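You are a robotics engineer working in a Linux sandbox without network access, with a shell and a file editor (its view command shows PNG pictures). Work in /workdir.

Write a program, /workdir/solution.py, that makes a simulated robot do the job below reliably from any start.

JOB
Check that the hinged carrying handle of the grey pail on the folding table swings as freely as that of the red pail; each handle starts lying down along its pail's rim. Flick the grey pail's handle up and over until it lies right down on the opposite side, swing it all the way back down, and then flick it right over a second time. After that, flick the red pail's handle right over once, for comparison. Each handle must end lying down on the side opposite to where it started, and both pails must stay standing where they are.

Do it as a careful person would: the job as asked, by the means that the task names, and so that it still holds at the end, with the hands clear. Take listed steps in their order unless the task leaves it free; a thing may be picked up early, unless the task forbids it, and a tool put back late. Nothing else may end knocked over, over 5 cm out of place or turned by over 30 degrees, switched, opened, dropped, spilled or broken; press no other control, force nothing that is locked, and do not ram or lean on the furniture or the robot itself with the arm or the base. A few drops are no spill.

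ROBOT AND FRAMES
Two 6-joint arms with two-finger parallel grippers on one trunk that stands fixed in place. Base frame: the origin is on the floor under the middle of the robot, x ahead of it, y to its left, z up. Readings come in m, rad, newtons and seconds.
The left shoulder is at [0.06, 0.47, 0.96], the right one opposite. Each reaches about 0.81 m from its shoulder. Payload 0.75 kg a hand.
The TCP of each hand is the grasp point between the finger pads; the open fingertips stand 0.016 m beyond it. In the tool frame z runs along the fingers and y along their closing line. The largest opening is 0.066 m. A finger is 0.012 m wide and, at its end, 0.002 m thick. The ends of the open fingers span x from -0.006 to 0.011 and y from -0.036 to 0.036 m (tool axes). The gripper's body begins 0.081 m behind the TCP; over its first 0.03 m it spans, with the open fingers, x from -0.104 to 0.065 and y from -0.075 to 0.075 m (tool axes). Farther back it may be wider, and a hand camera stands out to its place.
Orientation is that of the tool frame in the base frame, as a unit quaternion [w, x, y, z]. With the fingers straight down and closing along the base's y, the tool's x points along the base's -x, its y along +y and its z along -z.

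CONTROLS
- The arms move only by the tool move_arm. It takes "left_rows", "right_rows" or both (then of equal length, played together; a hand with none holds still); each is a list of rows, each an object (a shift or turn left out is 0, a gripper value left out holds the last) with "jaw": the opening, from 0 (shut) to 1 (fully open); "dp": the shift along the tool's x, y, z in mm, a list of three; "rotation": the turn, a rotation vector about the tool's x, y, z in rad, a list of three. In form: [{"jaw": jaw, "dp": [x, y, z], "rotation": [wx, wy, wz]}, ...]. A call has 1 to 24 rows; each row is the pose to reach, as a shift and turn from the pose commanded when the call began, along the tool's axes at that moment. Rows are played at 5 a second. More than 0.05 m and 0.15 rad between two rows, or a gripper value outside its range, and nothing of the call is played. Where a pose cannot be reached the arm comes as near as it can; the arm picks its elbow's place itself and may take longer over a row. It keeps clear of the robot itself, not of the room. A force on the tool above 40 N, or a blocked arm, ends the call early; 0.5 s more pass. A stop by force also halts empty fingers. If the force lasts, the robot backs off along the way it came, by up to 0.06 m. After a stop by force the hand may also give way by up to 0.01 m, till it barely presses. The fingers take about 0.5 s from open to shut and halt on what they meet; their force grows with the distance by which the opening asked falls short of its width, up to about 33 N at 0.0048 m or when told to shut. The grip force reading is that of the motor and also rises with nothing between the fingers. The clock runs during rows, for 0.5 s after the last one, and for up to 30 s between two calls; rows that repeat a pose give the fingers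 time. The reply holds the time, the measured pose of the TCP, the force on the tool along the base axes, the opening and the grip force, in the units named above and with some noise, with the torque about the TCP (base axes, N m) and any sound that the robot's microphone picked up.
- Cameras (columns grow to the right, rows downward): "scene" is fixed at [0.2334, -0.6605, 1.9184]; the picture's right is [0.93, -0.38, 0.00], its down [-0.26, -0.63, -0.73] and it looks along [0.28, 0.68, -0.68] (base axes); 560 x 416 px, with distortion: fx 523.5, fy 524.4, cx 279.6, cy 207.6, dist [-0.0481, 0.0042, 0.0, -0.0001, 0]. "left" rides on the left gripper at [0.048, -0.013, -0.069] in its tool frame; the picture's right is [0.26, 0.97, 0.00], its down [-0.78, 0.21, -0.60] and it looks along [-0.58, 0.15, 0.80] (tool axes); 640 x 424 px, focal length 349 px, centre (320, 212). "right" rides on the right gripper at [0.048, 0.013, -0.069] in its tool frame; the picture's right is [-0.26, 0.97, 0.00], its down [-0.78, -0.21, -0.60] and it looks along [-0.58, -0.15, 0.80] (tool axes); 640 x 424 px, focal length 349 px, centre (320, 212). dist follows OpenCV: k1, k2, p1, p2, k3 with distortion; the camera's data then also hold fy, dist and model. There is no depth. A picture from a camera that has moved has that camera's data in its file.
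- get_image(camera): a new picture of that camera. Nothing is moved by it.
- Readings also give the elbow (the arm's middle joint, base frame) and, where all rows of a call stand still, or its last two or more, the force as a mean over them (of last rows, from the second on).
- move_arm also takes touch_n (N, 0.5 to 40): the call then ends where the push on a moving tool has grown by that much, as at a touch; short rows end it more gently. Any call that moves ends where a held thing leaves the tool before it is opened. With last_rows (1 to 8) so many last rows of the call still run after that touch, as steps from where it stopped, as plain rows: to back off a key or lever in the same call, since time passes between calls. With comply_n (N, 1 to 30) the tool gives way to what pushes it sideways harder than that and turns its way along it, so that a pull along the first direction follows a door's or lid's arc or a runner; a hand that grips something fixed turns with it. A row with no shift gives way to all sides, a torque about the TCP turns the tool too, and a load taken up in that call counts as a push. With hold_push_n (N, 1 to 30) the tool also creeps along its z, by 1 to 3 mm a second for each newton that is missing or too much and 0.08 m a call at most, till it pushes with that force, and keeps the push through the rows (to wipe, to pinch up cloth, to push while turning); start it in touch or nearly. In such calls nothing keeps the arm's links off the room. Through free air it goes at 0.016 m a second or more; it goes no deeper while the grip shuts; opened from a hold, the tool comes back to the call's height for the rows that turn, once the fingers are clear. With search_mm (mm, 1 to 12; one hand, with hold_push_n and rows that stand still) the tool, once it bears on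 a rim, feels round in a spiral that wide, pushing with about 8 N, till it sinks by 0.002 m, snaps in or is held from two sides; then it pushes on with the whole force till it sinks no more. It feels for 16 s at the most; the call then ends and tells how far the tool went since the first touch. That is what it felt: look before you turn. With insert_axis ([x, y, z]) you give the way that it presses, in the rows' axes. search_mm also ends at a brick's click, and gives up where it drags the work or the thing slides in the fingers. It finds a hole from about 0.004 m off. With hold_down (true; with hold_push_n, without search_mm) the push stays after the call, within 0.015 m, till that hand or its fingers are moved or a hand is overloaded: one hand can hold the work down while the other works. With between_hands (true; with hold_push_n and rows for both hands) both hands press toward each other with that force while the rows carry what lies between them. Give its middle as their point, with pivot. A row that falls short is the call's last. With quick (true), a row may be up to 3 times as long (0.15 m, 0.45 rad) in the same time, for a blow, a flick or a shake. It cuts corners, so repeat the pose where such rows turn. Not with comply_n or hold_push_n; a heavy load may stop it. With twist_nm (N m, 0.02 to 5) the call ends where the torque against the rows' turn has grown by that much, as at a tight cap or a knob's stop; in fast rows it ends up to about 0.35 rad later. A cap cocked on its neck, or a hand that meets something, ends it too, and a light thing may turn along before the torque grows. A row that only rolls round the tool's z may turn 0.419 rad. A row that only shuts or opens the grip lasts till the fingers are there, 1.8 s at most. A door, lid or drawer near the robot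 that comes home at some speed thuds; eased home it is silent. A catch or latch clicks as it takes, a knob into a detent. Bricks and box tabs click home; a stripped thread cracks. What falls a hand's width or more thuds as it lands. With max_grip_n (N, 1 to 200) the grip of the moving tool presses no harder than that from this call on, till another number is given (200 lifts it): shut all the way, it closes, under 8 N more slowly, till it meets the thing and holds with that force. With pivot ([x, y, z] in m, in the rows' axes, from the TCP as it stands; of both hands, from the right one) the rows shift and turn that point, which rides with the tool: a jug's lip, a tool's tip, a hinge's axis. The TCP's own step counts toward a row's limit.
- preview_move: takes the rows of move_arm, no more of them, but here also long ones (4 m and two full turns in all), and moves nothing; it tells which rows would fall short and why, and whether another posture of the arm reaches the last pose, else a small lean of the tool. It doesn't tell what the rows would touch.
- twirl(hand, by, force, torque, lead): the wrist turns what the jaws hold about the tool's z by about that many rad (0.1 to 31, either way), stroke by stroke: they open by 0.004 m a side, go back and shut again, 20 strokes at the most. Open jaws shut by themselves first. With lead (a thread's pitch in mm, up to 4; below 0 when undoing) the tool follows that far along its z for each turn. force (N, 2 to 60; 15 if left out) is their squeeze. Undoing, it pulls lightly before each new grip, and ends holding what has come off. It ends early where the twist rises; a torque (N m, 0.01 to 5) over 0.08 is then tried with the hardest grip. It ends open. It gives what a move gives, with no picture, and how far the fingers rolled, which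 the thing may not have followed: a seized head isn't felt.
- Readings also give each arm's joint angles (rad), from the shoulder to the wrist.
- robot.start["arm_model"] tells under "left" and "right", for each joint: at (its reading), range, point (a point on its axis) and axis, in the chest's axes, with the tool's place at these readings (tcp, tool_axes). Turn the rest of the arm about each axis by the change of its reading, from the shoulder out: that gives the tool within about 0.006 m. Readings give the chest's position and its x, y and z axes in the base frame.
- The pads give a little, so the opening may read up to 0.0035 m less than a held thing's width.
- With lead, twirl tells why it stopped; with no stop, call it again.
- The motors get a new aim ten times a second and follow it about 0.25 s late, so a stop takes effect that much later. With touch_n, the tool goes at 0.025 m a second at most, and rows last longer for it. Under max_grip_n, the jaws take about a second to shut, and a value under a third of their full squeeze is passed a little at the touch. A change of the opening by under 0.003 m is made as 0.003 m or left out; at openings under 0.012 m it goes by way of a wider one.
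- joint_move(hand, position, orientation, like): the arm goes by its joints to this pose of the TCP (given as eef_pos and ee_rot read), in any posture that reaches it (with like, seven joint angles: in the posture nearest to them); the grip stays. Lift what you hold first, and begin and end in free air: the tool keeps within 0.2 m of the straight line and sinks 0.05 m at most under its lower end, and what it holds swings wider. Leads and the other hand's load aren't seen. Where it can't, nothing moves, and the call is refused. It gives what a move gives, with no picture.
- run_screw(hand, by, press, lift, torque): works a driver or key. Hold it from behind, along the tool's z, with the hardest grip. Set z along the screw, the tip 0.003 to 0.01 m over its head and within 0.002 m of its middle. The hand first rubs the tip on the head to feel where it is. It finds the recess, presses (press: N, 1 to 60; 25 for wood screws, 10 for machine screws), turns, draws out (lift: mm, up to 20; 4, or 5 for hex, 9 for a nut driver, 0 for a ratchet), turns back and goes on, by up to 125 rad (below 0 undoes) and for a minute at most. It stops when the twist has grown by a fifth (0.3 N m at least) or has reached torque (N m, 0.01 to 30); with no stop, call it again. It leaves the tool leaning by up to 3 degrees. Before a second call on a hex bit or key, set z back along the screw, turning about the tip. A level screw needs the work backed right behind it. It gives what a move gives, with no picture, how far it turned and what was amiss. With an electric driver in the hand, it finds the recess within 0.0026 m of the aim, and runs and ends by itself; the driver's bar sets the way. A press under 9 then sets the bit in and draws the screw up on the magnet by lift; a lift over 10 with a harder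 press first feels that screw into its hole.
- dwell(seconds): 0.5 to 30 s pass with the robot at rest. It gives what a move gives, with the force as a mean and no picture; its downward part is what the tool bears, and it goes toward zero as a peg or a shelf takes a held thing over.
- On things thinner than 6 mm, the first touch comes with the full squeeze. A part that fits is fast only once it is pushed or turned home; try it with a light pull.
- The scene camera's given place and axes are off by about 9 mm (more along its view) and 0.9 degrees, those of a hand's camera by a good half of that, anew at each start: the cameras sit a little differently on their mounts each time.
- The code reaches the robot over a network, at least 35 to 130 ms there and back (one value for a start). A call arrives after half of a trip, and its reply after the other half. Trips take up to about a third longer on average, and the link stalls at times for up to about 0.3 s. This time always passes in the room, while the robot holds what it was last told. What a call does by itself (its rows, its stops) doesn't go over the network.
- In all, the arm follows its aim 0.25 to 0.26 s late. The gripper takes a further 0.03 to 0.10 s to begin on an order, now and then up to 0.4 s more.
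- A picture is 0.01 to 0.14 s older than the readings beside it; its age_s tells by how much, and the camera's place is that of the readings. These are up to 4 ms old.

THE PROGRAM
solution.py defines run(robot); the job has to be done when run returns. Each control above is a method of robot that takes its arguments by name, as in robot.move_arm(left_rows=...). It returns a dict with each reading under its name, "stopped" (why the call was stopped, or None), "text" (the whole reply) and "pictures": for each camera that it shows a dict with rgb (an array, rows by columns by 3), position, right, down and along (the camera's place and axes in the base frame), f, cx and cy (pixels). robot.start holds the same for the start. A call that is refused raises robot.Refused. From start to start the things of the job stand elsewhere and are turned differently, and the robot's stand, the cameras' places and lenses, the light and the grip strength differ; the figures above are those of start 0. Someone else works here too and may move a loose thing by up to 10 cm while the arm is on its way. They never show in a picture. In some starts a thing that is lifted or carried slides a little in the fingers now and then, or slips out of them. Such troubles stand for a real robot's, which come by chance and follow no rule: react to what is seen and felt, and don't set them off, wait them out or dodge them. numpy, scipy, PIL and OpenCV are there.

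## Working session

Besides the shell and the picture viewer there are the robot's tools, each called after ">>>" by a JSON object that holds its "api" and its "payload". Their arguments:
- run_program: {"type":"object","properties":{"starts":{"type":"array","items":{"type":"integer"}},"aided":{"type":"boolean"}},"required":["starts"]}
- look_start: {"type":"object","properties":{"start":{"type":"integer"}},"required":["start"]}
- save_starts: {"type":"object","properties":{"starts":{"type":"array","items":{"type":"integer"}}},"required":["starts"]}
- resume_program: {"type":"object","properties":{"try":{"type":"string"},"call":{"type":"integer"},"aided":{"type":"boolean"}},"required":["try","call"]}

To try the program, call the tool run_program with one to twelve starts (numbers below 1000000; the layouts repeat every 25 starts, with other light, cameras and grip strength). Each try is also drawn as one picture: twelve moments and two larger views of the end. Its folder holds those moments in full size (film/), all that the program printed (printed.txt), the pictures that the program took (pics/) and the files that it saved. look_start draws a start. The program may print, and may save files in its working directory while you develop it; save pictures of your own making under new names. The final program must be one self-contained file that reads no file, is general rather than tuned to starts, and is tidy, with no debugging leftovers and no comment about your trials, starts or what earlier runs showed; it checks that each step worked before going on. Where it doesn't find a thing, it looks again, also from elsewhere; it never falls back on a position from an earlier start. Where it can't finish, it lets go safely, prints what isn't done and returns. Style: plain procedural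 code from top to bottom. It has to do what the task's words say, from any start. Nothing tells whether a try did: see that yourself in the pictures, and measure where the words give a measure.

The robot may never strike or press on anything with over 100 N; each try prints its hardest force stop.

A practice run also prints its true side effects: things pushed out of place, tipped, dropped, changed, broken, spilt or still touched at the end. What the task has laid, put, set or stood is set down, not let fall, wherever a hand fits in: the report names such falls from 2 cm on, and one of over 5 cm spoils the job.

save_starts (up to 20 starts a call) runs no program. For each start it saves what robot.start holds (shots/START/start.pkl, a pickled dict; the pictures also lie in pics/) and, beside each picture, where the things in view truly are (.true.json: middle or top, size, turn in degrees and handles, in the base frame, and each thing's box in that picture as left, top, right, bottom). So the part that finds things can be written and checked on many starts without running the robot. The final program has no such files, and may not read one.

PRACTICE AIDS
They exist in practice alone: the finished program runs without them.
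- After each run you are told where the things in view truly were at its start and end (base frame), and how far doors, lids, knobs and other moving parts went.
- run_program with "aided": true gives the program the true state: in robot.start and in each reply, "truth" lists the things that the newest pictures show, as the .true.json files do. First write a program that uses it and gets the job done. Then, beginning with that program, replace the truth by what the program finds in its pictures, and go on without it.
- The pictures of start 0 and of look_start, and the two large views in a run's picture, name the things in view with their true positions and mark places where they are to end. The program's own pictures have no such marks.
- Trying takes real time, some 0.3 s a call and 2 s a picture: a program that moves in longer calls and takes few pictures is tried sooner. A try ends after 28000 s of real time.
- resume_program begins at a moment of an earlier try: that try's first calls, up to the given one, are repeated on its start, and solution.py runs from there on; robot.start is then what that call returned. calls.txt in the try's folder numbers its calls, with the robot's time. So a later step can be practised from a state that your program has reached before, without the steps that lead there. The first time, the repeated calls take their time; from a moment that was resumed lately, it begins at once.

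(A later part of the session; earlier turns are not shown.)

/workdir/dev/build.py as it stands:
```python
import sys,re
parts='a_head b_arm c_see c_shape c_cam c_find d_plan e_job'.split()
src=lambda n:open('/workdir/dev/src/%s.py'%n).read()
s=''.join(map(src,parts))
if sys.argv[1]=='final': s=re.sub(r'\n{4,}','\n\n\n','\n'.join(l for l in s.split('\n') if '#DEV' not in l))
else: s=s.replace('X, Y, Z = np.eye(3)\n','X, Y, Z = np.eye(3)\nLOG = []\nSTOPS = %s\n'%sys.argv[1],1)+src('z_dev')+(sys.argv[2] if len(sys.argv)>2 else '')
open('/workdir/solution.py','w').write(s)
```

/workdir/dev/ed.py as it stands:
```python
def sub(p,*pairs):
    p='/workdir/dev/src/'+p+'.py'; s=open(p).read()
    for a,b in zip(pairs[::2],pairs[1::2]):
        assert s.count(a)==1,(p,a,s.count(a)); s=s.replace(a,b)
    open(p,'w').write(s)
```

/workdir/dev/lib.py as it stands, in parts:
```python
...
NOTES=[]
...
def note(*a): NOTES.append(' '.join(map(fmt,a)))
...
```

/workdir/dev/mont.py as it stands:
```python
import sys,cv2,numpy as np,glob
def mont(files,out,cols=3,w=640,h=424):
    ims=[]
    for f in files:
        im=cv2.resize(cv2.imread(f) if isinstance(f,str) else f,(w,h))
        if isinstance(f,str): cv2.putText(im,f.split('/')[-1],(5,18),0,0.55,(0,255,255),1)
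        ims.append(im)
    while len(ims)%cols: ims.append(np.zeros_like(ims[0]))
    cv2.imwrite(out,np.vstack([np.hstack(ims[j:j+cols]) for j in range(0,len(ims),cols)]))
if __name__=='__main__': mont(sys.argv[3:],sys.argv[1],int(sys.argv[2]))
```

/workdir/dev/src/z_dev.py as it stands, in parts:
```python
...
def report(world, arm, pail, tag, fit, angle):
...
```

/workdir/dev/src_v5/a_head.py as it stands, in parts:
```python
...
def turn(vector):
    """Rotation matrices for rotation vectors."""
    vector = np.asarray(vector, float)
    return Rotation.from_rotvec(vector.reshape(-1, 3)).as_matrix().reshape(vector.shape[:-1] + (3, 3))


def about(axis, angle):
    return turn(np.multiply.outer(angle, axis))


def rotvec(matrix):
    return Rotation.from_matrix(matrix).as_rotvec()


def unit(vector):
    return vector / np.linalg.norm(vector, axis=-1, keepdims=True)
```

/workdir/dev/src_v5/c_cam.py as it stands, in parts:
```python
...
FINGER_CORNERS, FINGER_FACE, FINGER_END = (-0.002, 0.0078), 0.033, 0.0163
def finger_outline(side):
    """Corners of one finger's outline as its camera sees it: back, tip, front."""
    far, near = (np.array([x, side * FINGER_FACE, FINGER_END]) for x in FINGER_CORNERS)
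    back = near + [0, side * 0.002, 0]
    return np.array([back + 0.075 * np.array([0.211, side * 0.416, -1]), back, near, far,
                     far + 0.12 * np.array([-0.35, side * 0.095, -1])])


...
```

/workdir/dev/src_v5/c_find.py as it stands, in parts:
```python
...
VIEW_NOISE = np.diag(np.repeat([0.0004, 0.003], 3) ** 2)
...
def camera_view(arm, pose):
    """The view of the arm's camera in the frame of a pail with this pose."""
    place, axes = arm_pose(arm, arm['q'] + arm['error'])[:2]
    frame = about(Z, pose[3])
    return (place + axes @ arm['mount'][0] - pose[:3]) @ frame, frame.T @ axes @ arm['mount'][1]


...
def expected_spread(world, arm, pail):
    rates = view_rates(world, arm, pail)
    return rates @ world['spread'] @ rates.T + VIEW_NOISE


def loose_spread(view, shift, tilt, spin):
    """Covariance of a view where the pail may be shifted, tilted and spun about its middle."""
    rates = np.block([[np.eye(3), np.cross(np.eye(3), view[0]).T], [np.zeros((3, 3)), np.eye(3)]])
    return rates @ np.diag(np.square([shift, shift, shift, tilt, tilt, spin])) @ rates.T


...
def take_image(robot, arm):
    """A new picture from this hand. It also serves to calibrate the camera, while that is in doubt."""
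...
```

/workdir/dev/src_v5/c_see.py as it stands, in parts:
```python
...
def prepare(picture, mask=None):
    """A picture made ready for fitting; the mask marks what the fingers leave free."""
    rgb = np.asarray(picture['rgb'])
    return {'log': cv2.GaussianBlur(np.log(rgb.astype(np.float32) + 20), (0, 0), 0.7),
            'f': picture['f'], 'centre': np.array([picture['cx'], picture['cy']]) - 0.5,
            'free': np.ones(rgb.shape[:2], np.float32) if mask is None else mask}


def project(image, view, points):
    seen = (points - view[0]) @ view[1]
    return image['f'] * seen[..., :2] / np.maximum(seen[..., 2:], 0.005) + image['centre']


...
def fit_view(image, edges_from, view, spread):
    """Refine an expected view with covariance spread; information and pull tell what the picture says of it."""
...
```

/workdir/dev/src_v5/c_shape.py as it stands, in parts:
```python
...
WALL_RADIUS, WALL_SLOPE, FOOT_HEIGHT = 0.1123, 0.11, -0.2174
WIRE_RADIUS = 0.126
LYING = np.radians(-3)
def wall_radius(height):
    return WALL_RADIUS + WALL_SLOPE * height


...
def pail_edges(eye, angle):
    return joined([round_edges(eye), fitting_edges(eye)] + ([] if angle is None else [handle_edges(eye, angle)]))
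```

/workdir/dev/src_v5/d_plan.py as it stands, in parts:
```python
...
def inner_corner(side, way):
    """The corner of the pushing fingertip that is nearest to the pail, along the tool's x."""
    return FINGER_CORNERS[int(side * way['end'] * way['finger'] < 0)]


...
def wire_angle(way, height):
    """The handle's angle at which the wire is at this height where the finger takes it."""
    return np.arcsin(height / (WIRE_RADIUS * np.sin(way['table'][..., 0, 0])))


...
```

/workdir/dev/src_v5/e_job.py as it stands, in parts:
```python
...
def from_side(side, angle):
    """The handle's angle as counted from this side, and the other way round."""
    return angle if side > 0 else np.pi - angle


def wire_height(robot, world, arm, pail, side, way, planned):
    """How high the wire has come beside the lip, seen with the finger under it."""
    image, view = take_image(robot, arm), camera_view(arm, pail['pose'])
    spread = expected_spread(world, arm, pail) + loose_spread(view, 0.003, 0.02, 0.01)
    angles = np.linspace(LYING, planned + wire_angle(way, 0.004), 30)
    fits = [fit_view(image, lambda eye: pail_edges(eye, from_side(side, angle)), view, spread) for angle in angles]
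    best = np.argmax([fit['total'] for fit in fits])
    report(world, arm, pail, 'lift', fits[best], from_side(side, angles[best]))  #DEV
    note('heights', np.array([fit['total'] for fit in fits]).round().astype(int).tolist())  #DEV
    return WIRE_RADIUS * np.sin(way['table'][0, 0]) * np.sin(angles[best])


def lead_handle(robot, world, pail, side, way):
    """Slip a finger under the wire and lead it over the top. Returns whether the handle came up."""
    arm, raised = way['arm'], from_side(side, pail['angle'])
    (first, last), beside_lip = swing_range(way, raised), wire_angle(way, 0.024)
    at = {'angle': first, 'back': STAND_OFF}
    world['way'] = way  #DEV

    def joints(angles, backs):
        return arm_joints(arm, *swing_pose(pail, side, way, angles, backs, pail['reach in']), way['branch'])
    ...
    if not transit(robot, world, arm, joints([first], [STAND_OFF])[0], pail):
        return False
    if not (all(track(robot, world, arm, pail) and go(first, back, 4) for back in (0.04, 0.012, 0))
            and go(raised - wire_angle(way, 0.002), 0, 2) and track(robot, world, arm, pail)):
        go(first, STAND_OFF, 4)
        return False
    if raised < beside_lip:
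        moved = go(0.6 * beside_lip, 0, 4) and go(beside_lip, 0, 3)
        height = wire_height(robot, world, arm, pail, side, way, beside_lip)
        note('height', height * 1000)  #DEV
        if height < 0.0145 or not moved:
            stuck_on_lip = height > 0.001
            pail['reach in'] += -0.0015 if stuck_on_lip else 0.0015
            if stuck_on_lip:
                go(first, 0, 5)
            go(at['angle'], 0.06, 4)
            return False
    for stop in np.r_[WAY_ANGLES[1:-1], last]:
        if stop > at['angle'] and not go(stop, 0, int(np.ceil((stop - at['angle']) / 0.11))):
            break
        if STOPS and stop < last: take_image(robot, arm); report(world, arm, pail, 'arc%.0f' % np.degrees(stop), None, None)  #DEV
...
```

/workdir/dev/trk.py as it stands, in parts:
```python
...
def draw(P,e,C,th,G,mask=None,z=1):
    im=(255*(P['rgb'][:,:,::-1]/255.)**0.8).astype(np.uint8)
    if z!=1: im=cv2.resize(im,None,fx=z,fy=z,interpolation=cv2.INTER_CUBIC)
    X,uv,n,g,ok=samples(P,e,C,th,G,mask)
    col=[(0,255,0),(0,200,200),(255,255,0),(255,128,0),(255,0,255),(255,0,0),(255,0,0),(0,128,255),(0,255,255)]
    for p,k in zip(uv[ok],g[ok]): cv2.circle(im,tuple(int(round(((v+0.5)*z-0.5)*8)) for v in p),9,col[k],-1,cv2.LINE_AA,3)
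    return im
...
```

```bash
cd /workdir/dev; cat > mklift.py <<'EOF'
from lib import *
D=[]
for p in sorted(glob.glob('/workdir/runs/0[2-9]*/log.pkl')):
    run=p.split('/')[-2]
    if run<'022': continue
    L=pickle.load(open(p,'rb'))
    P=[l for l in L if l['kind']=='pic']
    idx=[k for k,l in enumerate(L) if l['kind']=='pic']
    for i,l in enumerate(P):
        for f in l.get('fits',[]):
            if f['tag']!='lift': continue
            prev=P[i-1]; pf=prev['fits'][-1]
            nxt=next((g for m in P[i+1:] for g in m.get('fits',[]) if g['tag']=='inspect'),None)
            side=1 if f['angle']<np.pi/2 else -1
            def slim(P): return {k:(np.asarray(v) if k=='rgb' else v) for k,v in P.items()}
            D.append(dict(run=run,i=i,P=slim(l['P']),mount=l['mount'],ekf=f['ekf'],view=f['view'],angle=f['angle'],way=f['way'],side=side,name=f['name'],spread=l.get('spread'),reach=l.get('reach in'),
                true=None if not f['true'] else np.radians(90-f['true']['now']),T=f['true'],T0=pf['true'],T1=nxt and nxt['true'],prevP=slim(prev['P']),prevview=pf['ekf'],prevtag=pf['tag'],prevangle=pf['angle'],hand=l['hand'],
                moves=[m for m in L[idx[i-1]-1:idx[i]] if m['kind']=='move']))
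pickle.dump(D,open('/tmp/lifts.pkl','wb'))
print(len(D))
def corner(d,v):
    R = v[1] @ d['mount'][1].T; p = v[0] - R @ d['mount'][0]
    return min((p + R @ [x, -d['way']['finger'] * FINGER_FACE, FINGER_END] for x in FINGER_CORNERS), key=np.linalg.norm)
for k,d in enumerate(D):
    if d['run']<sys.argv[1]: continue
    s=WIRE_RADIUS*np.sin(d['way']['table'][0,0])*1e3
    h=s*np.sin(from_side(d['side'],d['angle']))
    t=None if d['true'] is None else s*np.sin(from_side(d['side'],d['true']))
    c=corner(d,d['ekf'])*1e3; c0=corner(d,d['prevview'])*1e3
    F=[np.array(m['reply'][d['hand']+'_force']) for m in d['moves']]
    print(k,d['run'][4:],d['i'],d['name'][0],'in%.1f'%(1e3*(d['reach'] or 0)),'est %.1f'%h,'true',t and round(t,1),'r0 %.1f r%.1f z%.1f'%(np.hypot(*c0[:2]),np.hypot(*c[:2]),c[2]),'dp',((np.array(d['T']['pivot'])-d['T0']['pivot'])*1e3).round().astype(int),d['T']['axis'][2],'dF',(F[-1]-F[0]).round(0))
EOF
python mklift.py 037
```

```text
226
137 start1 6 g in4.5 est 20.0 true 20.4 r0 117.4 r115.0 z20.3 dp [-2 -3  1] 0.01 dF [-1.  1. -0.]
138 start1 12 g in-6.5 est -5.4 true -5.4 r0 129.2 r128.0 z20.6 dp [0 0 0] 0.0 dF [1. 0. 2.]
139 start1 18 g in-5.0 est -5.4 true -5.4 r0 127.7 r127.1 z18.5 dp [ 1 -1  0] 0.0 dF [-5. -2. -1.]
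140 start1 24 g in-3.5 est -5.4 true -5.4 r0 126.7 r123.1 z21.4 dp [1 1 0] 0.0 dF [-1.  0.  1.]
141 start1 30 g in-2.0 est 22.3 true 22.7 r0 124.8 r123.4 z20.5 dp [0 0 0] 0.0 dF [ 0. -1. -2.]
142 start1 36 g in-1.0 est 22.3 true 22.2 r0 123.8 r121.3 z19.9 dp [-1  1  0] 0.0 dF [-5. -1. -3.]
143 start1 42 g in6.0 est 9.8 true 9.9 r0 117.3 r116.0 z17.1 dp [1 0 4] 0.04 dF [ 4. -1. -2.]
144 start1 48 g in4.5 est 9.8 true 10.7 r0 118.1 r117.3 z18.9 dp [2 1 4] 0.05 dF [-3. -0. -1.]
145 start1 54 g in3.0 est 8.7 true 11.1 r0 118.3 r117.2 z22.7 dp [ 1 -1  6] 0.06 dF [ 0. -0. -2.]
146 start1 60 g in1.5 est 22.3 true 22.9 r0 120.6 r119.2 z21.6 dp [0 0 0] 0.0 dF [33. -0. -4.]
147 start1 69 r in4.5 est 10.3 true 10.0 r0 118.1 r116.8 z19.9 dp [-1  1  4] -0.05 dF [33.  2.  4.]
148 start1 75 r in3.0 est 10.2 true 10.1 r0 118.7 r116.8 z19.4 dp [-1  1  4] -0.04 dF [ 26.   3. -10.]
149 start1 81 r in1.5 est 22.4 true 21.8 r0 120.7 r118.8 z22.1 dp [-2 -1  0] 0.0 dF [31.  4. -4.]
150 start11 9 g in4.5 est 10.1 true 9.4 r0 118.0 r116.0 z18.2 dp [1 0 5] -0.05 dF [ -5. -15.  -6.]
151 start11 15 g in3.0 est 11.1 true 12.1 r0 119.9 r117.0 z16.2 dp [1 1 4] -0.04 dF [ 1.  1. -2.]
152 start11 21 g in1.5 est 20.1 true 20.7 r0 121.0 r119.2 z19.2 dp [0 2 1] -0.01 dF [ -5. -18.   6.]
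153 start11 28 g in-6.5 est 12.0 true -5.4 r0 129.3 r128.1 z19.0 dp [0 0 0] 0.0 dF [-1. -3.  1.]
154 start11 34 g in-8.0 est -5.4 true -5.4 r0 129.5 r129.6 z19.8 dp [0 0 0] 0.0 dF [2. 2. 1.]
155 start11 40 g in-6.5 est 8.5 true -5.4 r0 128.2 r127.8 z19.3 dp [0 0 0] 0.0 dF [ 2.  2. -2.]
156 start11 46 g in-8.0 est 8.5 true -5.4 r0 129.4 r129.3 z19.0 dp [0 0 0] 0.0 dF [-1.  3. -1.]
157 start11 52 g in-9.5 est -5.4 true -5.4 r0 131.8 r131.4 z18.8 dp [0 0 0] 0.0 dF [-1. -2.  2.]
158 start11 58 g in-8.0 est -5.4 true -5.4 r0 130.5 r129.5 z18.9 dp [0 0 0] 0.0 dF [-7. 14. -4.]
159 start11 64 g in-6.5 est -5.4 true -5.4 r0 127.8 r128.2 z19.7 dp [0 0 0] 0.0 dF [ 0.  2. -1.]
160 start11 70 g in-5.0 est -5.4 true -5.4 r0 126.9 r126.7 z20.7 dp [0 0 0] 0.0 dF [-6. 11. -4.]
161 start11 76 g in-3.5 est -5.4 true -5.4 r0 125.7 r124.2 z20.5 dp [0 0 0] 0.0 dF [-1. -0.  2.]
162 start11 82 g in-2.0 est 21.1 true 21.5 r0 123.9 r123.7 z19.5 dp [0 0 0] 0.0 dF [-0.  5. -2.]
163 start11 88 g in-1.0 est 21.1 true 22.4 r0 123.1 r121.0 z20.2 dp [-1  0  0] 0.0 dF [-1. -1. -1.]
164 start11 94 g in6.0 est 9.7 true 10.0 r0 117.7 r116.2 z20.6 dp [1 0 5] -0.06 dF [-0.  2. -2.]
165 start11 100 g in4.5 est 9.7 true 9.9 r0 119.7 r115.7 z20.8 dp [1 1 5] -0.06 dF [-6. 16. -7.]
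166 start11 106 g in3.0 est 9.7 true 10.4 r0 119.6 r118.2 z20.0 dp [ 0 -1  5] -0.06 dF [-4. 15. -7.]
167 start11 112 g in1.5 est 19.4 true 19.2 r0 120.1 r121.1 z20.6 dp [-3  4  0] 0.0 dF [-4. 11. -6.]
168 start11 119 r in4.5 est 12.0 true 10.4 r0 117.7 r117.1 z20.2 dp [0 0 5] -0.04 dF [-2. -1. -2.]
169 start11 125 r in3.0 est 13.1 true 10.9 r0 120.3 r117.9 z19.4 dp [-1  1  4] -0.03 dF [ 2.  1. -2.]
170 start11 131 r in1.5 est 21.1 true 22.3 r0 120.7 r120.1 z21.0 dp [0 0 0] 0.0 dF [ 0. -1. -1.]
171 start18 6 g in4.5 est -3.5 true 10.6 r0 117.2 r115.4 z20.1 dp [-1 -2  5] 0.05 dF [40.  2. -5.]
172 start18 12 g in6.0 est 9.8 true 9.9 r0 115.5 r115.8 z18.0 dp [2 1 4] 0.05 dF [20.  3. -9.]
173 start18 18 g in4.5 est 26.8 true 26.7 r0 119.0 r116.8 z24.2 dp [-1  0  0] 0.0 dF [20.  2. -6.]
174 start18 24 g in-6.5 est -5.4 true -5.4 r0 129.7 r128.7 z19.6 dp [0 0 0] 0.0 dF [ 1. -0. -1.]
175 start18 30 g in-5.0 est -5.4 true -5.4 r0 128.1 r126.1 z20.9 dp [1 0 0] 0.0 dF [2. 1. 3.]
176 start18 36 g in-3.5 est -0.7 true -5.0 r0 126.4 r125.3 z21.5 dp [2 0 0] 0.0 dF [-2. -2.  0.]
177 start18 42 g in-2.0 est 22.3 true 23.0 r0 125.3 r123.1 z20.8 dp [-1  0  0] 0.0 dF [ 2. -1. -1.]
178 start18 48 g in6.0 est 18.9 true 19.7 r0 115.6 r116.5 z22.3 dp [ 0 -2  2] 0.02 dF [21.  6. -8.]
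179 start18 57 r in4.5 est 9.9 true 9.8 r0 116.5 r118.2 z17.0 dp [ 3 -3  4] -0.04 dF [25.  2.  3.]
180 start18 63 r in3.0 est 23.4 true 23.4 r0 118.7 r120.0 z21.6 dp [ 0 -1  0] 0.0 dF [41.  3. -3.]
181 start23 7 g in4.5 est 9.9 true 10.2 r0 118.4 r114.8 z17.2 dp [1 2 4] -0.04 dF [ 0.  1. -2.]
182 start23 13 g in3.0 est 9.9 true 10.5 r0 118.9 r116.2 z15.8 dp [1 1 3] -0.03 dF [-0. -4. -5.]
183 start23 19 g in1.5 est 20.1 true 20.5 r0 121.8 r120.0 z18.6 dp [-1  1  0] 0.0 dF [-2. -4. -3.]
184 start23 25 g in-6.5 est 7.7 true -4.8 r0 129.2 r128.8 z23.6 dp [0 0 0] 0.0 dF [13. 33. -7.]
185 start23 31 g in-8.0 est -4.8 true -4.8 r0 130.4 r129.7 z20.0 dp [0 0 0] 0.0 dF [ 8. 21. -8.]
186 start23 37 g in-6.5 est -4.8 true -4.8 r0 129.6 r129.0 z22.0 dp [0 0 0] 0.0 dF [2. 3. 2.]
187 start23 43 g in-5.0 est 5.5 true -4.8 r0 127.3 r127.2 z19.9 dp [1 0 0] 0.0 dF [11. 23. -8.]
188 start23 49 g in-6.5 est -4.8 true -4.8 r0 130.0 r128.3 z20.0 dp [0 0 0] 0.0 dF [ 8. 20. -8.]
189 start23 55 g in-5.0 est 6.6 true -4.8 r0 127.9 r125.8 z18.7 dp [0 0 0] 0.0 dF [  7.  20. -10.]
190 start23 61 g in-6.5 est 6.6 true -4.8 r0 125.7 r127.1 z19.6 dp [0 0 0] 0.0 dF [ 9. 25. -9.]
191 start23 67 g in-8.0 est -4.8 true -4.8 r0 131.7 r130.6 z20.2 dp [0 0 0] 0.0 dF [ 2.  2. -0.]
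192 start23 73 g in-6.5 est -4.8 true -4.8 r0 128.6 r128.4 z19.8 dp [0 0 0] 0.0 dF [10. 24. -8.]
193 start23 79 g in-5.0 est -1.4 true -4.8 r0 128.3 r124.6 z22.4 dp [0 0 0] 0.0 dF [13. 33. -5.]
194 start23 85 g in-3.5 est 17.9 true 17.5 r0 126.5 r127.5 z21.1 dp [0 0 0] 0.0 dF [10. 25. -9.]
195 start23 91 g in-2.5 est 21.2 true 22.5 r0 125.0 r125.4 z20.7 dp [-1  1  0] 0.0 dF [11. 24. -8.]
196 start23 97 g in6.0 est 7.7 true 9.1 r0 116.4 r114.5 z18.6 dp [1 0 5] -0.05 dF [-1. -2. -2.]
197 start23 103 g in4.5 est 10.0 true 10.1 r0 117.2 r116.4 z16.6 dp [2 0 4] -0.04 dF [ 4.  2. -2.]
198 start23 114 g in3.0 est 10.0 true 10.5 r0 119.3 r117.5 z17.8 dp [1 0 4] -0.04 dF [ 0.  2. -3.]
199 start23 120 g in1.5 est 21.3 true 21.1 r0 121.0 r121.2 z19.5 dp [-1  0  0] 0.0 dF [ 1.  0. -1.]
200 start23 127 r in4.5 est 11.3 true 10.7 r0 117.0 r117.9 z18.5 dp [0 0 4] 0.04 dF [ 12.  17. -10.]
201 start23 133 r in3.0 est 19.1 true 19.7 r0 118.3 r118.8 z19.0 dp [-2 -2  0] 0.0 dF [ 11.  19. -10.]
202 start5 6 g in4.5 est 6.9 true 9.3 r0 117.7 r116.4 z20.6 dp [0 0 5] 0.06 dF [11. -1.  1.]
203 start5 13 g in3.0 est -2.2 true 10.3 r0 119.9 r118.4 z21.8 dp [0 0 6] 0.06 dF [ 13.  -1. -11.]
204 start5 19 g in4.5 est 11.0 true 10.6 r0 117.7 r116.1 z18.1 dp [ 1 -1  4] 0.04 dF [24.  4. -8.]
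205 start5 25 g in3.0 est 18.9 true 20.1 r0 119.8 r117.4 z20.0 dp [-1 -1  1] 0.01 dF [ -3.  -0. -11.]
206 start5 31 g in-6.5 est -5.4 true -5.4 r0 127.7 r128.7 z20.2 dp [0 0 0] 0.0 dF [-6. -4.  2.]
207 start5 37 g in-5.0 est -5.4 true -5.4 r0 127.3 r126.7 z20.4 dp [ 1 -1  0] 0.0 dF [-3. -0. -1.]
208 start5 43 g in-3.5 est 22.3 true 22.9 r0 126.6 r124.3 z21.0 dp [0 0 0] 0.0 dF [-10.  -0.  -6.]
209 start5 49 g in-2.5 est 21.1 true 21.5 r0 124.0 r124.0 z19.5 dp [0 1 0] 0.0 dF [ 2. -1. -0.]
210 start5 55 g in-1.5 est 21.1 true 21.7 r0 123.7 r122.8 z19.4 dp [-2  1  0] 0.0 dF [-4. -2. -2.]
211 start5 61 g in6.0 est 4.3 true 9.6 r0 116.3 r113.6 z22.7 dp [ 0 -1  6] 0.07 dF [-1. -2. -1.]
212 start5 67 g in4.5 est 13.4 true 10.5 r0 117.6 r116.6 z21.2 dp [0 0 5] 0.06 dF [19.  3. -8.]
213 start5 73 g in3.0 est 16.8 true 17.8 r0 119.1 r118.4 z21.3 dp [ 0 -1  2] 0.02 dF [11.  3. -8.]
214 start5 86 r in4.5 est 20.1 true 20.7 r0 117.8 r118.9 z19.3 dp [0 0 0] 0.0 dF [21.  1. -8.]
215 start6 6 g in4.5 est 7.1 true 8.7 r0 115.7 r115.9 z20.7 dp [ 1 -2  6] 0.07 dF [ 8. -2. 10.]
216 start6 12 g in3.0 est 17.1 true 9.6 r0 120.1 r118.6 z22.0 dp [ 2 -2  6] 0.07 dF [-4. -1. -2.]
217 start6 18 g in4.0 est 18.9 true 19.5 r0 118.7 r117.2 z18.9 dp [-1 -1  1] 0.01 dF [24.  2. -8.]
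218 start6 24 g in-6.5 est -5.4 true -5.4 r0 129.6 r128.2 z20.1 dp [0 0 0] 0.0 dF [-11.   1.  -4.]
219 start6 30 g in-5.0 est -5.4 true -5.4 r0 129.2 r125.9 z20.9 dp [1 0 0] 0.0 dF [-11.  -1.  -2.]
220 start6 36 g in-3.5 est 22.3 true 23.4 r0 126.7 r124.8 z21.1 dp [0 0 0] 0.0 dF [-9.  0. -2.]
221 start6 42 g in-2.5 est 22.3 true 23.6 r0 124.9 r123.2 z21.4 dp [0 1 0] 0.0 dF [ 1. -2. -0.]
222 start6 48 g in6.0 est 13.3 true 12.4 r0 116.6 r114.5 z22.5 dp [-2 -3  5] 0.05 dF [25.  2. -6.]
223 start6 54 g in4.5 est 20.1 true 21.3 r0 118.3 r116.0 z21.7 dp [-2 -2  1] 0.01 dF [24.  1. -8.]
224 start6 64 r in4.5 est 11.1 true 10.8 r0 116.9 r115.4 z21.0 dp [0 3 5] -0.05 dF [23. -1. -9.]
225 start6 70 r in3.0 est 24.6 true 24.9 r0 118.4 r119.9 z23.2 dp [ 0 -1  0] 0.0 dF [21. -0. -6.]
```

```bash
cd /workdir/dev; cat > tl.py <<'EOF'
from lib import *
from multiprocessing import Pool
cv2.setNumThreads(1)
D=pickle.load(open('/tmp/lifts.pkl','rb'))
if os.path.exists('/tmp/extra.pkl'): D+=pickle.load(open('/tmp/extra.pkl','rb'))
def image_of(d,key='P'):
    image=prepare(d[key]); covered=np.zeros(image['free'].shape,np.uint8)
    for side in (1,-1): cv2.fillPoly(covered,[project(image,d['mount'],finger_outline(side)).astype(np.int32)],1)
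    image['free']=1-cv2.dilate(covered,np.ones((7,7))).astype(np.float32); return image
def tip_of(d,v):
    return v[0]+v[1]@d['mount'][1].T@(np.array([inner_corner(d['side'],d['way']),-d['way']['finger']*FINGER_FACE,FINGER_END])-d['mount'][0])
def true_h(d): return WIRE_RADIUS*np.sin(d['way']['table'][0,0])*np.sin(from_side(d['side'],d['true']))
def base_spread(d): return d['spread'] if d['spread'] is not None else loose_spread(d['ekf'],0.0007,0.001,0.004)+VIEW_NOISE
def klass(h): return np.where(h<0.001,0,np.where(h<0.0145,1,2))
def one(args):
    k,sh,tl,sp,step=args
    d=D[k]; image=image_of(d); view=d['ekf']; way=d['way']; side=d['side']
    spread=base_spread(d)+loose_spread(view,sh,tl,sp)
    tip=tip_of(d,view); out=unit(tip*[1,1,0]); heel=-0.088*out
    cases=[(-0.005,LYING,0.0)]+[(h,wire_angle(way,h),max(tip[2]+0.002-h,0)/0.21) for h in np.arange(0.008,tip[2]+0.005,step)]
    res=[]
    for h,a,t in cases:
        R=about(np.cross(Z,out),t); v=(heel+R@(view[0]-heel),R@view[1])
        f=fit_view(image,lambda eye:pail_edges(eye,from_side(side,a)),v,spread)
        res.append((h,f['total'],f['surprise'],f['score'],tip_of(d,f['view'])[2],np.hypot(*tip_of(d,f['view'])[:2])))
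    return np.array(res)
def summary(R,w,show=3):
    M=[]
    for k,(d,r) in enumerate(zip(D,R)):
        s=r[:,1]-w*r[:,2]; c=klass(r[:,0]); tc=klass(true_h(d))
        M.append((s[c==tc].max()-s[c!=tc].max(),k,tc,c[c!=tc][s[c!=tc].argmax()]))
    M.sort(); m=np.array([x[0] for x in M])
    print('w',w,'wrong',(m<0).sum(),'<2:',(m<2).sum(),'<4:',(m<4).sum(),'median %.1f'%np.median(m),' '.join('#%d(%d>%d)%.1f'%(k,a,b,x) for x,k,a,b in M[:8]))
if __name__=='__main__':
    g=np.array([true_h(d)-tip_of(d,d['ekf'])[2] for d in D if true_h(d)>0.0145])*1e3; print('gap',np.percentile(g,[0,5,50,95,100]))
    for cfg in eval(sys.argv[1]):
        t=time.time()
        with Pool(2) as p: R=p.map(one,[(k,)+cfg for k in range(len(D))])
        pickle.dump(R,open('/tmp/R.pkl','wb')); print(cfg,'%.0fs'%(time.time()-t))
        for w in (0,0.15,0.3,0.5): summary(R,w)
EOF
OMP_NUM_THREADS=1 OPENBLAS_NUM_THREADS=1 timeout 570 python tl.py "[(0.0015,0.008,0.01,0.001)]"
```

```text
gap [-3.63  0.18  1.94  2.47  3.58]
(0.0015, 0.008, 0.01, 0.001) 149s
w 0 wrong 1 <2: 4 <4: 10 median 13.4 #176(0>2)-1.9 #186(0>2)0.4 #193(0>1)1.0 #189(0>2)1.8 #190(0>2)2.0 #184(0>2)2.3 #185(0>2)2.4 #187(0>2)2.4
w 0.15 wrong 1 <2: 3 <4: 9 median 13.4 #176(0>2)-1.2 #186(0>2)0.5 #193(0>1)1.8 #189(0>2)2.2 #190(0>2)2.5 #185(0>2)2.5 #187(0>2)3.0 #184(0>1)3.2
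w 0.3 wrong 1 <2: 2 <4: 8 median 13.5 #176(0>2)-1.1 #186(0>2)0.7 #193(0>1)2.5 #189(0>2)2.7 #185(0>2)2.7 #190(0>2)3.0 #187(0>2)3.5 #184(0>1)3.8
w 0.5 wrong 1 <2: 2 <4: 8 median 13.4 #176(0>2)-1.1 #186(0>2)0.9 #185(0>2)2.9 #189(0>2)3.0 #193(0>1)3.5 #190(0>2)3.7 #101(2>0)3.9 #104(2>0)3.9
```

```bash
cd /workdir/dev; cat > tl2.py <<'EOF'
from tl import *
R=pickle.load(open('/tmp/R.pkl','rb')); ims=[]
print('old wrong',sum(klass(true_h(d))!=klass(WIRE_RADIUS*np.sin(d['way']['table'][0,0])*np.sin(from_side(d['side'],d['angle']))) for d in D))
for k in map(int,sys.argv[1:]):
    d=D[k]; image=image_of(d); view=d['ekf']; way=d['way']; side=d['side']; r=R[k]
    print(k,r[:,1].round().astype(int),r[:,2].round().astype(int))
    spread=base_spread(d)+loose_spread(view,0.0015,0.008,0.01)
    tip=tip_of(d,view); out=unit(tip*[1,1,0]); heel=-0.088*out
    h=r[1:,0][r[1:,1].argmax()]
    for a,t in ((LYING,0.0),(wire_angle(way,h),max(tip[2]+0.002-h,0)/0.21)):
        Q=about(np.cross(Z,out),t); v=(heel+Q@(view[0]-heel),Q@view[1])
        f=fit_view(image,lambda eye:pail_edges(eye,from_side(side,a)),v,spread)
        ims.append(draw(image,f['view'],pail_edges(f['view'][0],from_side(side,a))))
mont(ims,'/tmp/v.png',2)
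EOF
python tl2.py 176 186 101
```

```text
old wrong 10
176 [58 14 16  7  9  4 -3  5 -1 54 56 60 56 50 58 59 51 48 57 59] [ 5  5  5  5  6  8 11 13  3 25 21 15 11  9  6  5  4  4  5  5]
186 [ 9  1  0 -5  3  6  0  4  0 -3 -2  5  2  2  3  3  5  9  2  0  2] [1 1 1 2 5 6 1 1 2 3 1 7 4 3 2 1 1 2 2 3 1]
101 [28 10  1  1 -2 -1  1  2  0 24 27 27 29 17 30 33 32 22 20] [ 1  4  3  5  1  3  1  1  3 11  8  5  4  2  2  2  2  3  1]
```

View /tmp/v.png

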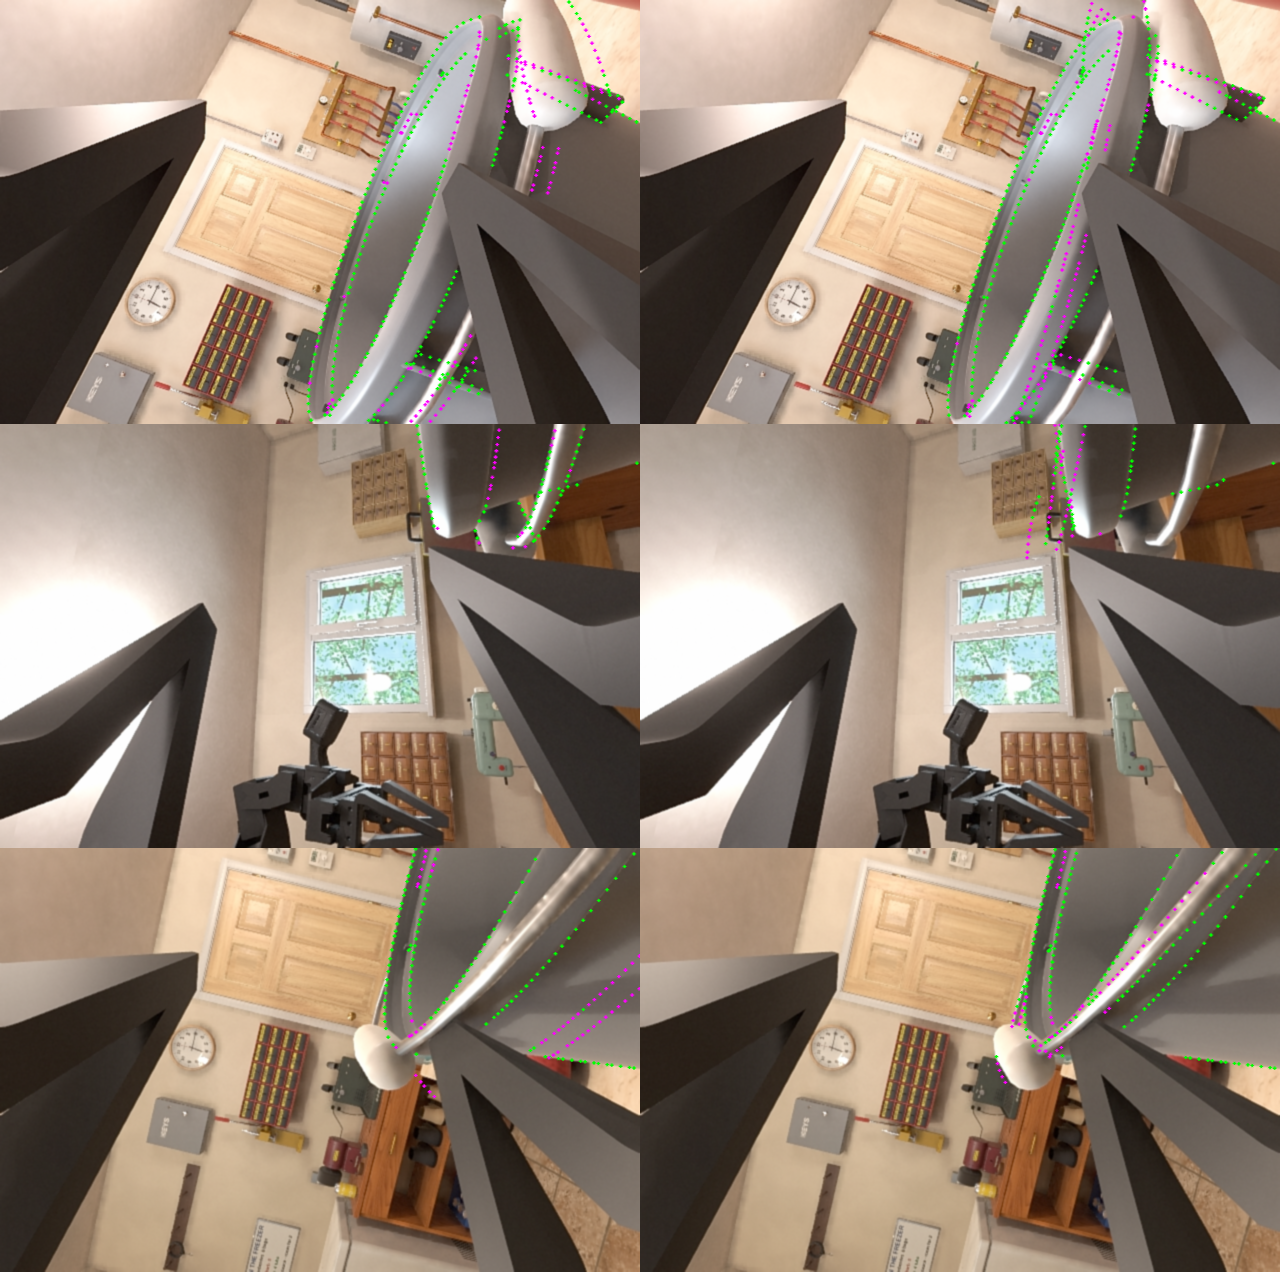

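```bash
cd /workdir/dev; rm -f /tmp/extra.pkl; cat > mkextra.py <<'EOF'
from tl import *
d0=[d for d in D if d['run']=='031_start23' and d['i']==23][0]
M=[pickle.load(open('/workdir/runs/0%d_start23/moment.pkl'%r,'rb')) for r in (33,34,35,36)]
def cam(P): return np.array(P['position']),turn(rotvec(np.c_[P['right'],P['down'],P['along']]))
P0=M[0][0]['pictures']['right']
f=fit_view(image_of(dict(d0,P=P0)),lambda e:pail_edges(e,LYING),d0['prevview'],loose_spread(d0['prevview'],0.003,0.01,0.03)+VIEW_NOISE)
print(f['total'],f['score'],tip_of(d0,f['view']))
p0,A0=cam(P0); p1,A1=cam(M[1][0]['pictures']['right']); W=f['view'][1]@A0.T
v1=(f['view'][0]+W@(p1-p0),W@A1); E=[]
for j in (1,2,3):
    for P in (M[j][0]['pictures']['right'],M[j][1]['pictures']['right']):
        d=dict(d0,P=P,run='moment%d'%j,true=np.radians(13),ekf=v1); im=image_of(d)
        if j>1:
            fs=[fit_view(im,lambda e:pail_edges(e,a),v1,loose_spread(v1,0.003,0.01,0.03)+VIEW_NOISE) for a in np.radians(np.linspace(12.5,13.5,7))]
            d['ekf']=max(fs,key=lambda f:f['total'])['view']
        angles=np.linspace(LYING,wire_angle(d['way'],0.024)+wire_angle(d['way'],0.004),30)
        T=np.array([fit_view(im,lambda e:pail_edges(e,a),d['ekf'],base_spread(d)+loose_spread(d['ekf'],0.003,0.02,0.01))['total'] for a in angles])
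        d['angle']=angles[T.argmax()]
        print(j,tip_of(d,d['ekf'])*1e3,'old',T.round().astype(int),'h %.1f'%(126*np.sin(d['way']['table'][0,0])*np.sin(d['angle'])))
        E.append(d)
pickle.dump(E,open('/tmp/extra.pkl','wb'))
EOF
python mkextra.py
sed -i 's/cases=\[(-0.005,LYING,0.0)\]+/cases=[(-0.005,LYING+b,0.0) for b in (0,0.01,0.02,0.03)]+/' tl.py
OMP_NUM_THREADS=1 OPENBLAS_NUM_THREADS=1 timeout 1500 python tl.py "[(0.0015,0.008,0.01,0.001),(0.001,0.005,0.01,0.001),(0.0025,0.012,0.015,0.001)]"
```

```text
32.6332 0.20841596 [ 0.09 -0.08 -0.01]
1 [ 89.66 -78.39  19.13] old [19 16 16 17 16 16 20 13 20 28  6 18 17 17 18 16 13 13  9 13 11 18 16 22  9 15 18 10 10  2] h 5.3
1 [ 89.66 -78.39  19.13] old [19 18 15 19 13 13 24 14 16 27  9 16 17 16 21 15 13 13 10 17 11 13 16 26 10 14 19 11  9  5] h 5.3
2 [ 89.11 -77.46  18.56] old [20 14 14 14 12 11 16 12 21 26  8 17 16 13 20 12 10  3 11 15  7 20 26 19 14 10 17  8  9  5] h 20.1
2 [ 87.66 -79.62  18.69] old [ 9 11 11  7  7 10 15  6 13 21  3 14  7  4 11 13 11  4  3 10  5  9 22 20 15 10 15  5  8  9] h 20.1
3 [ 95.44 -82.51  19.47] old [22 14 13 12 13 19 17 11 25 23  8 19 19 12 15 20  9 17 14  9 14 21 24 32 33 23 16 10 15 13] h 22.3
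3 [ 96.   -82.87  19.5 ] old [15 19 13 15 16 22 23 13 22 26 10 21 19 11 16 19 12 18 14 12 15 22 27 32 34 22  8 16 15 14] h 22.3
gap [-3.63  0.21  1.95  2.53  3.58]
(0.0015, 0.008, 0.01, 0.001) 180s
w 0 wrong 1 <2: 4 <4: 14 median 11.5 #176(0>2)-0.8 #186(0>2)0.4 #101(2>0)1.3 #193(0>1)1.6 #190(0>2)2.0 #226(2>0)2.0 #184(0>2)2.3 #66(2>0)2.3
w 0.15 wrong 0 <2: 4 <4: 13 median 11.5 #176(0>2)0.1 #186(0>2)0.5 #101(2>0)1.1 #193(0>1)2.0 #189(0>2)2.2 #66(2>0)2.4 #190(0>2)2.5 #185(0>2)2.5
w 0.3 wrong 0 <2: 3 <4: 12 median 11.5 #176(0>2)0.3 #186(0>2)0.7 #101(2>0)0.9 #66(2>0)2.4 #193(0>1)2.5 #189(0>2)2.7 #185(0>2)2.7 #190(0>2)3.0
w 0.5 wrong 0 <2: 3 <4: 9 median 11.6 #176(0>2)0.6 #101(2>0)0.7 #186(0>2)0.9 #66(2>0)2.5 #185(0>2)2.9 #189(0>2)3.0 #193(0>1)3.5 #190(0>2)3.7
(0.001, 0.005, 0.01, 0.001) 179s
w 0 wrong 1 <2: 4 <4: 11 median 12.1 #176(0>2)-3.5 #110(2>0)0.2 #101(2>0)1.6 #226(2>0)1.8 #190(0>2)2.3 #186(0>2)2.3 #187(0>2)2.3 #189(0>2)2.3
w 0.15 wrong 1 <2: 3 <4: 10 median 12.2 #176(0>2)-3.1 #110(2>0)0.1 #101(2>0)1.3 #226(2>0)2.4 #186(0>2)2.4 #187(0>2)2.4 #189(0>2)2.5 #13(2>0)2.8
w 0.3 wrong 2 <2: 3 <4: 9 median 12.2 #176(0>2)-2.8 #110(2>0)-0.0 #101(2>0)1.1 #187(0>2)2.4 #186(0>2)2.4 #189(0>2)2.7 #13(2>0)2.9 #190(0>2)3.7
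w 0.5 wrong 2 <2: 3 <4: 8 median 12.2 #176(0>2)-2.4 #110(2>0)-0.2 #101(2>0)0.8 #187(0>2)2.5 #186(0>2)2.6 #189(0>2)3.0 #13(2>0)3.0 #66(2>0)3.9
(0.0025, 0.012, 0.015, 0.001) 184s
w 0 wrong 2 <2: 6 <4: 12 median 11.9 #176(0>2)-2.4 #189(0>1)-1.2 #186(0>2)0.2 #190(0>2)0.8 #193(0>1)1.6 #185(0>2)1.9 #191(0>2)2.3 #187(0>2)2.4
w 0.15 wrong 1 <2: 5 <4: 12 median 12.0 #176(0>2)-2.6 #189(0>1)0.1 #186(0>2)0.4 #190(0>2)1.2 #193(0>1)1.4 #185(0>2)2.1 #191(0>2)2.5 #187(0>2)2.8
w 0.3 wrong 1 <2: 5 <4: 13 median 11.9 #176(0>2)-2.8 #186(0>2)0.5 #189(0>1)1.4 #190(0>2)1.5 #193(0>1)1.6 #185(0>2)2.4 #191(0>2)2.7 #187(0>2)3.3
w 0.5 wrong 1 <2: 3 <4: 13 median 12.0 #176(0>2)-3.1 #186(0>2)0.7 #190(0>2)2.0 #193(0>1)2.3 #189(0>2)2.4 #185(0>2)2.8 #191(0>2)3.0 #155(0>2)3.3
```

```bash
cd /workdir/dev; python - <<'EOF'
from ed import sub
s=open('src/e_job.py').read()
old=s[s.index('def wire_height'):s.index('def lead_handle')]
new='''def wire_height(robot, world, arm, pail, side, way):
    """How high the raised finger holds the wire beside the lip; zero if it has missed the wire.

    The wire stays lower than the finger has gone where the finger is caught under the lip and tilts the pail.
    """
    image, (eye, axes) = take_image(robot, arm), camera_view(arm, pail['pose'])
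    spread = expected_spread(world, arm, pail) + loose_spread((eye, axes), 0.0015, 0.008, 0.01)
    corner = np.array([inner_corner(side, way), -way['finger'] * FINGER_FACE, FINGER_END])
    wire = eye + axes @ arm['mount'][1].T @ (corner - arm['mount'][0]) + 0.002 * Z
    heel = -wall_radius(FOOT_HEIGHT) * unit(wire * [1, 1, 0])
    heights, odds = np.r_[0, np.arange(0.008, wire[2] + 0.003, 0.001)], []
    fits = []  #DEV
    for height in heights:
        angle, heave = (wire_angle(way, height), max(wire[2] - height, 0)) if height else (LYING, 0)
        tilt = about(np.cross(unit(heel), Z), heave / np.linalg.norm(wire - heel))
        fit = fit_view(image, lambda place: pail_edges(place, from_side(side, angle)),
                       (heel + tilt @ (eye - heel), tilt @ axes), spread)
        odds.append(fit['total'] - 0.3 * fit['surprise'])
        fits.append((fit, from_side(side, angle)))  #DEV
    report(world, arm, pail, 'lift', *fits[np.argmax(odds)])  #DEV
    note('heights', np.array(odds).round().astype(int).tolist())  #DEV
    return heights[np.argmax(odds)]


'''
sub('e_job',old,new,
 "wire_height(robot, world, arm, pail, side, way, beside_lip)","wire_height(robot, world, arm, pail, side, way)",
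 "stuck_on_lip = height > 0.001","stuck_on_lip = height > 0",
 "-0.0015 if stuck_on_lip else 0.0015","-0.002 if stuck_on_lip else 0.002")
EOF
cat > tl3.py <<'EOF'
import lib
from tl import *
def two(k):
    d=D[k]
    lib.take_image=lambda r,a:image_of(d); lib.camera_view=lambda a,p:d['ekf']; lib.expected_spread=lambda *a:base_spread(d); lib.report=lambda *a:None
    h=lib.wire_height(None,None,dict(mount=d['mount']),dict(pose=0),d['side'],d['way'])
    o=np.array(NOTES[-1][9:-1].split(),float); c=klass(np.r_[0,0.008+0.001*np.arange(len(o)-1)])
    return h,[o[c==j].max() for j in range(3)]
with Pool(2) as p: R=p.map(two,range(len(D)))
T=np.array([true_h(d) for d in D]); H=np.array([r[0] for r in R]); O=np.array([r[1] for r in R])
print('wrong',[(k,T[k],H[k]) for k in np.flatnonzero(klass(T)!=klass(H))])
for a in range(3):
    for b in range(3):
        if a!=b: print(a,'over',b,(klass(T)==a).sum(),np.sort((O[:,a]-O[:,b])[klass(T)==a])[:10])
print(np.percentile((H-T)[T>0]*1e3,[0,2,50,98,100]))
EOF
OMP_NUM_THREADS=1 OPENBLAS_NUM_THREADS=1 python tl3.py; python build.py 0 "$(cat force.txt)"
```

```text
wrong [(np.int64(176), np.float64(-0.005002302938359175), np.float64(0.026000000000000016))]
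0 over 1 29 [ 2.  4.  5.  5.  6.  7.  7.  8.  9. 12.]
0 over 2 29 [-1.  2.  2.  3.  3.  3.  4.  4.  4.  5.]
1 over 0 30 [13. 17. 19. 19. 20. 20. 21. 21. 24. 25.]
1 over 2 30 [10. 12. 12. 13. 14. 14. 15. 15. 15. 16.]
2 over 0 173 [3. 4. 4. 4. 5. 5. 6. 6. 6. 6.]
2 over 1 173 [ 5.  6.  6.  7.  8.  8.  9.  9.  9. 11.]
[-2.06 -1.57 -0.18  1.11  1.31]
```

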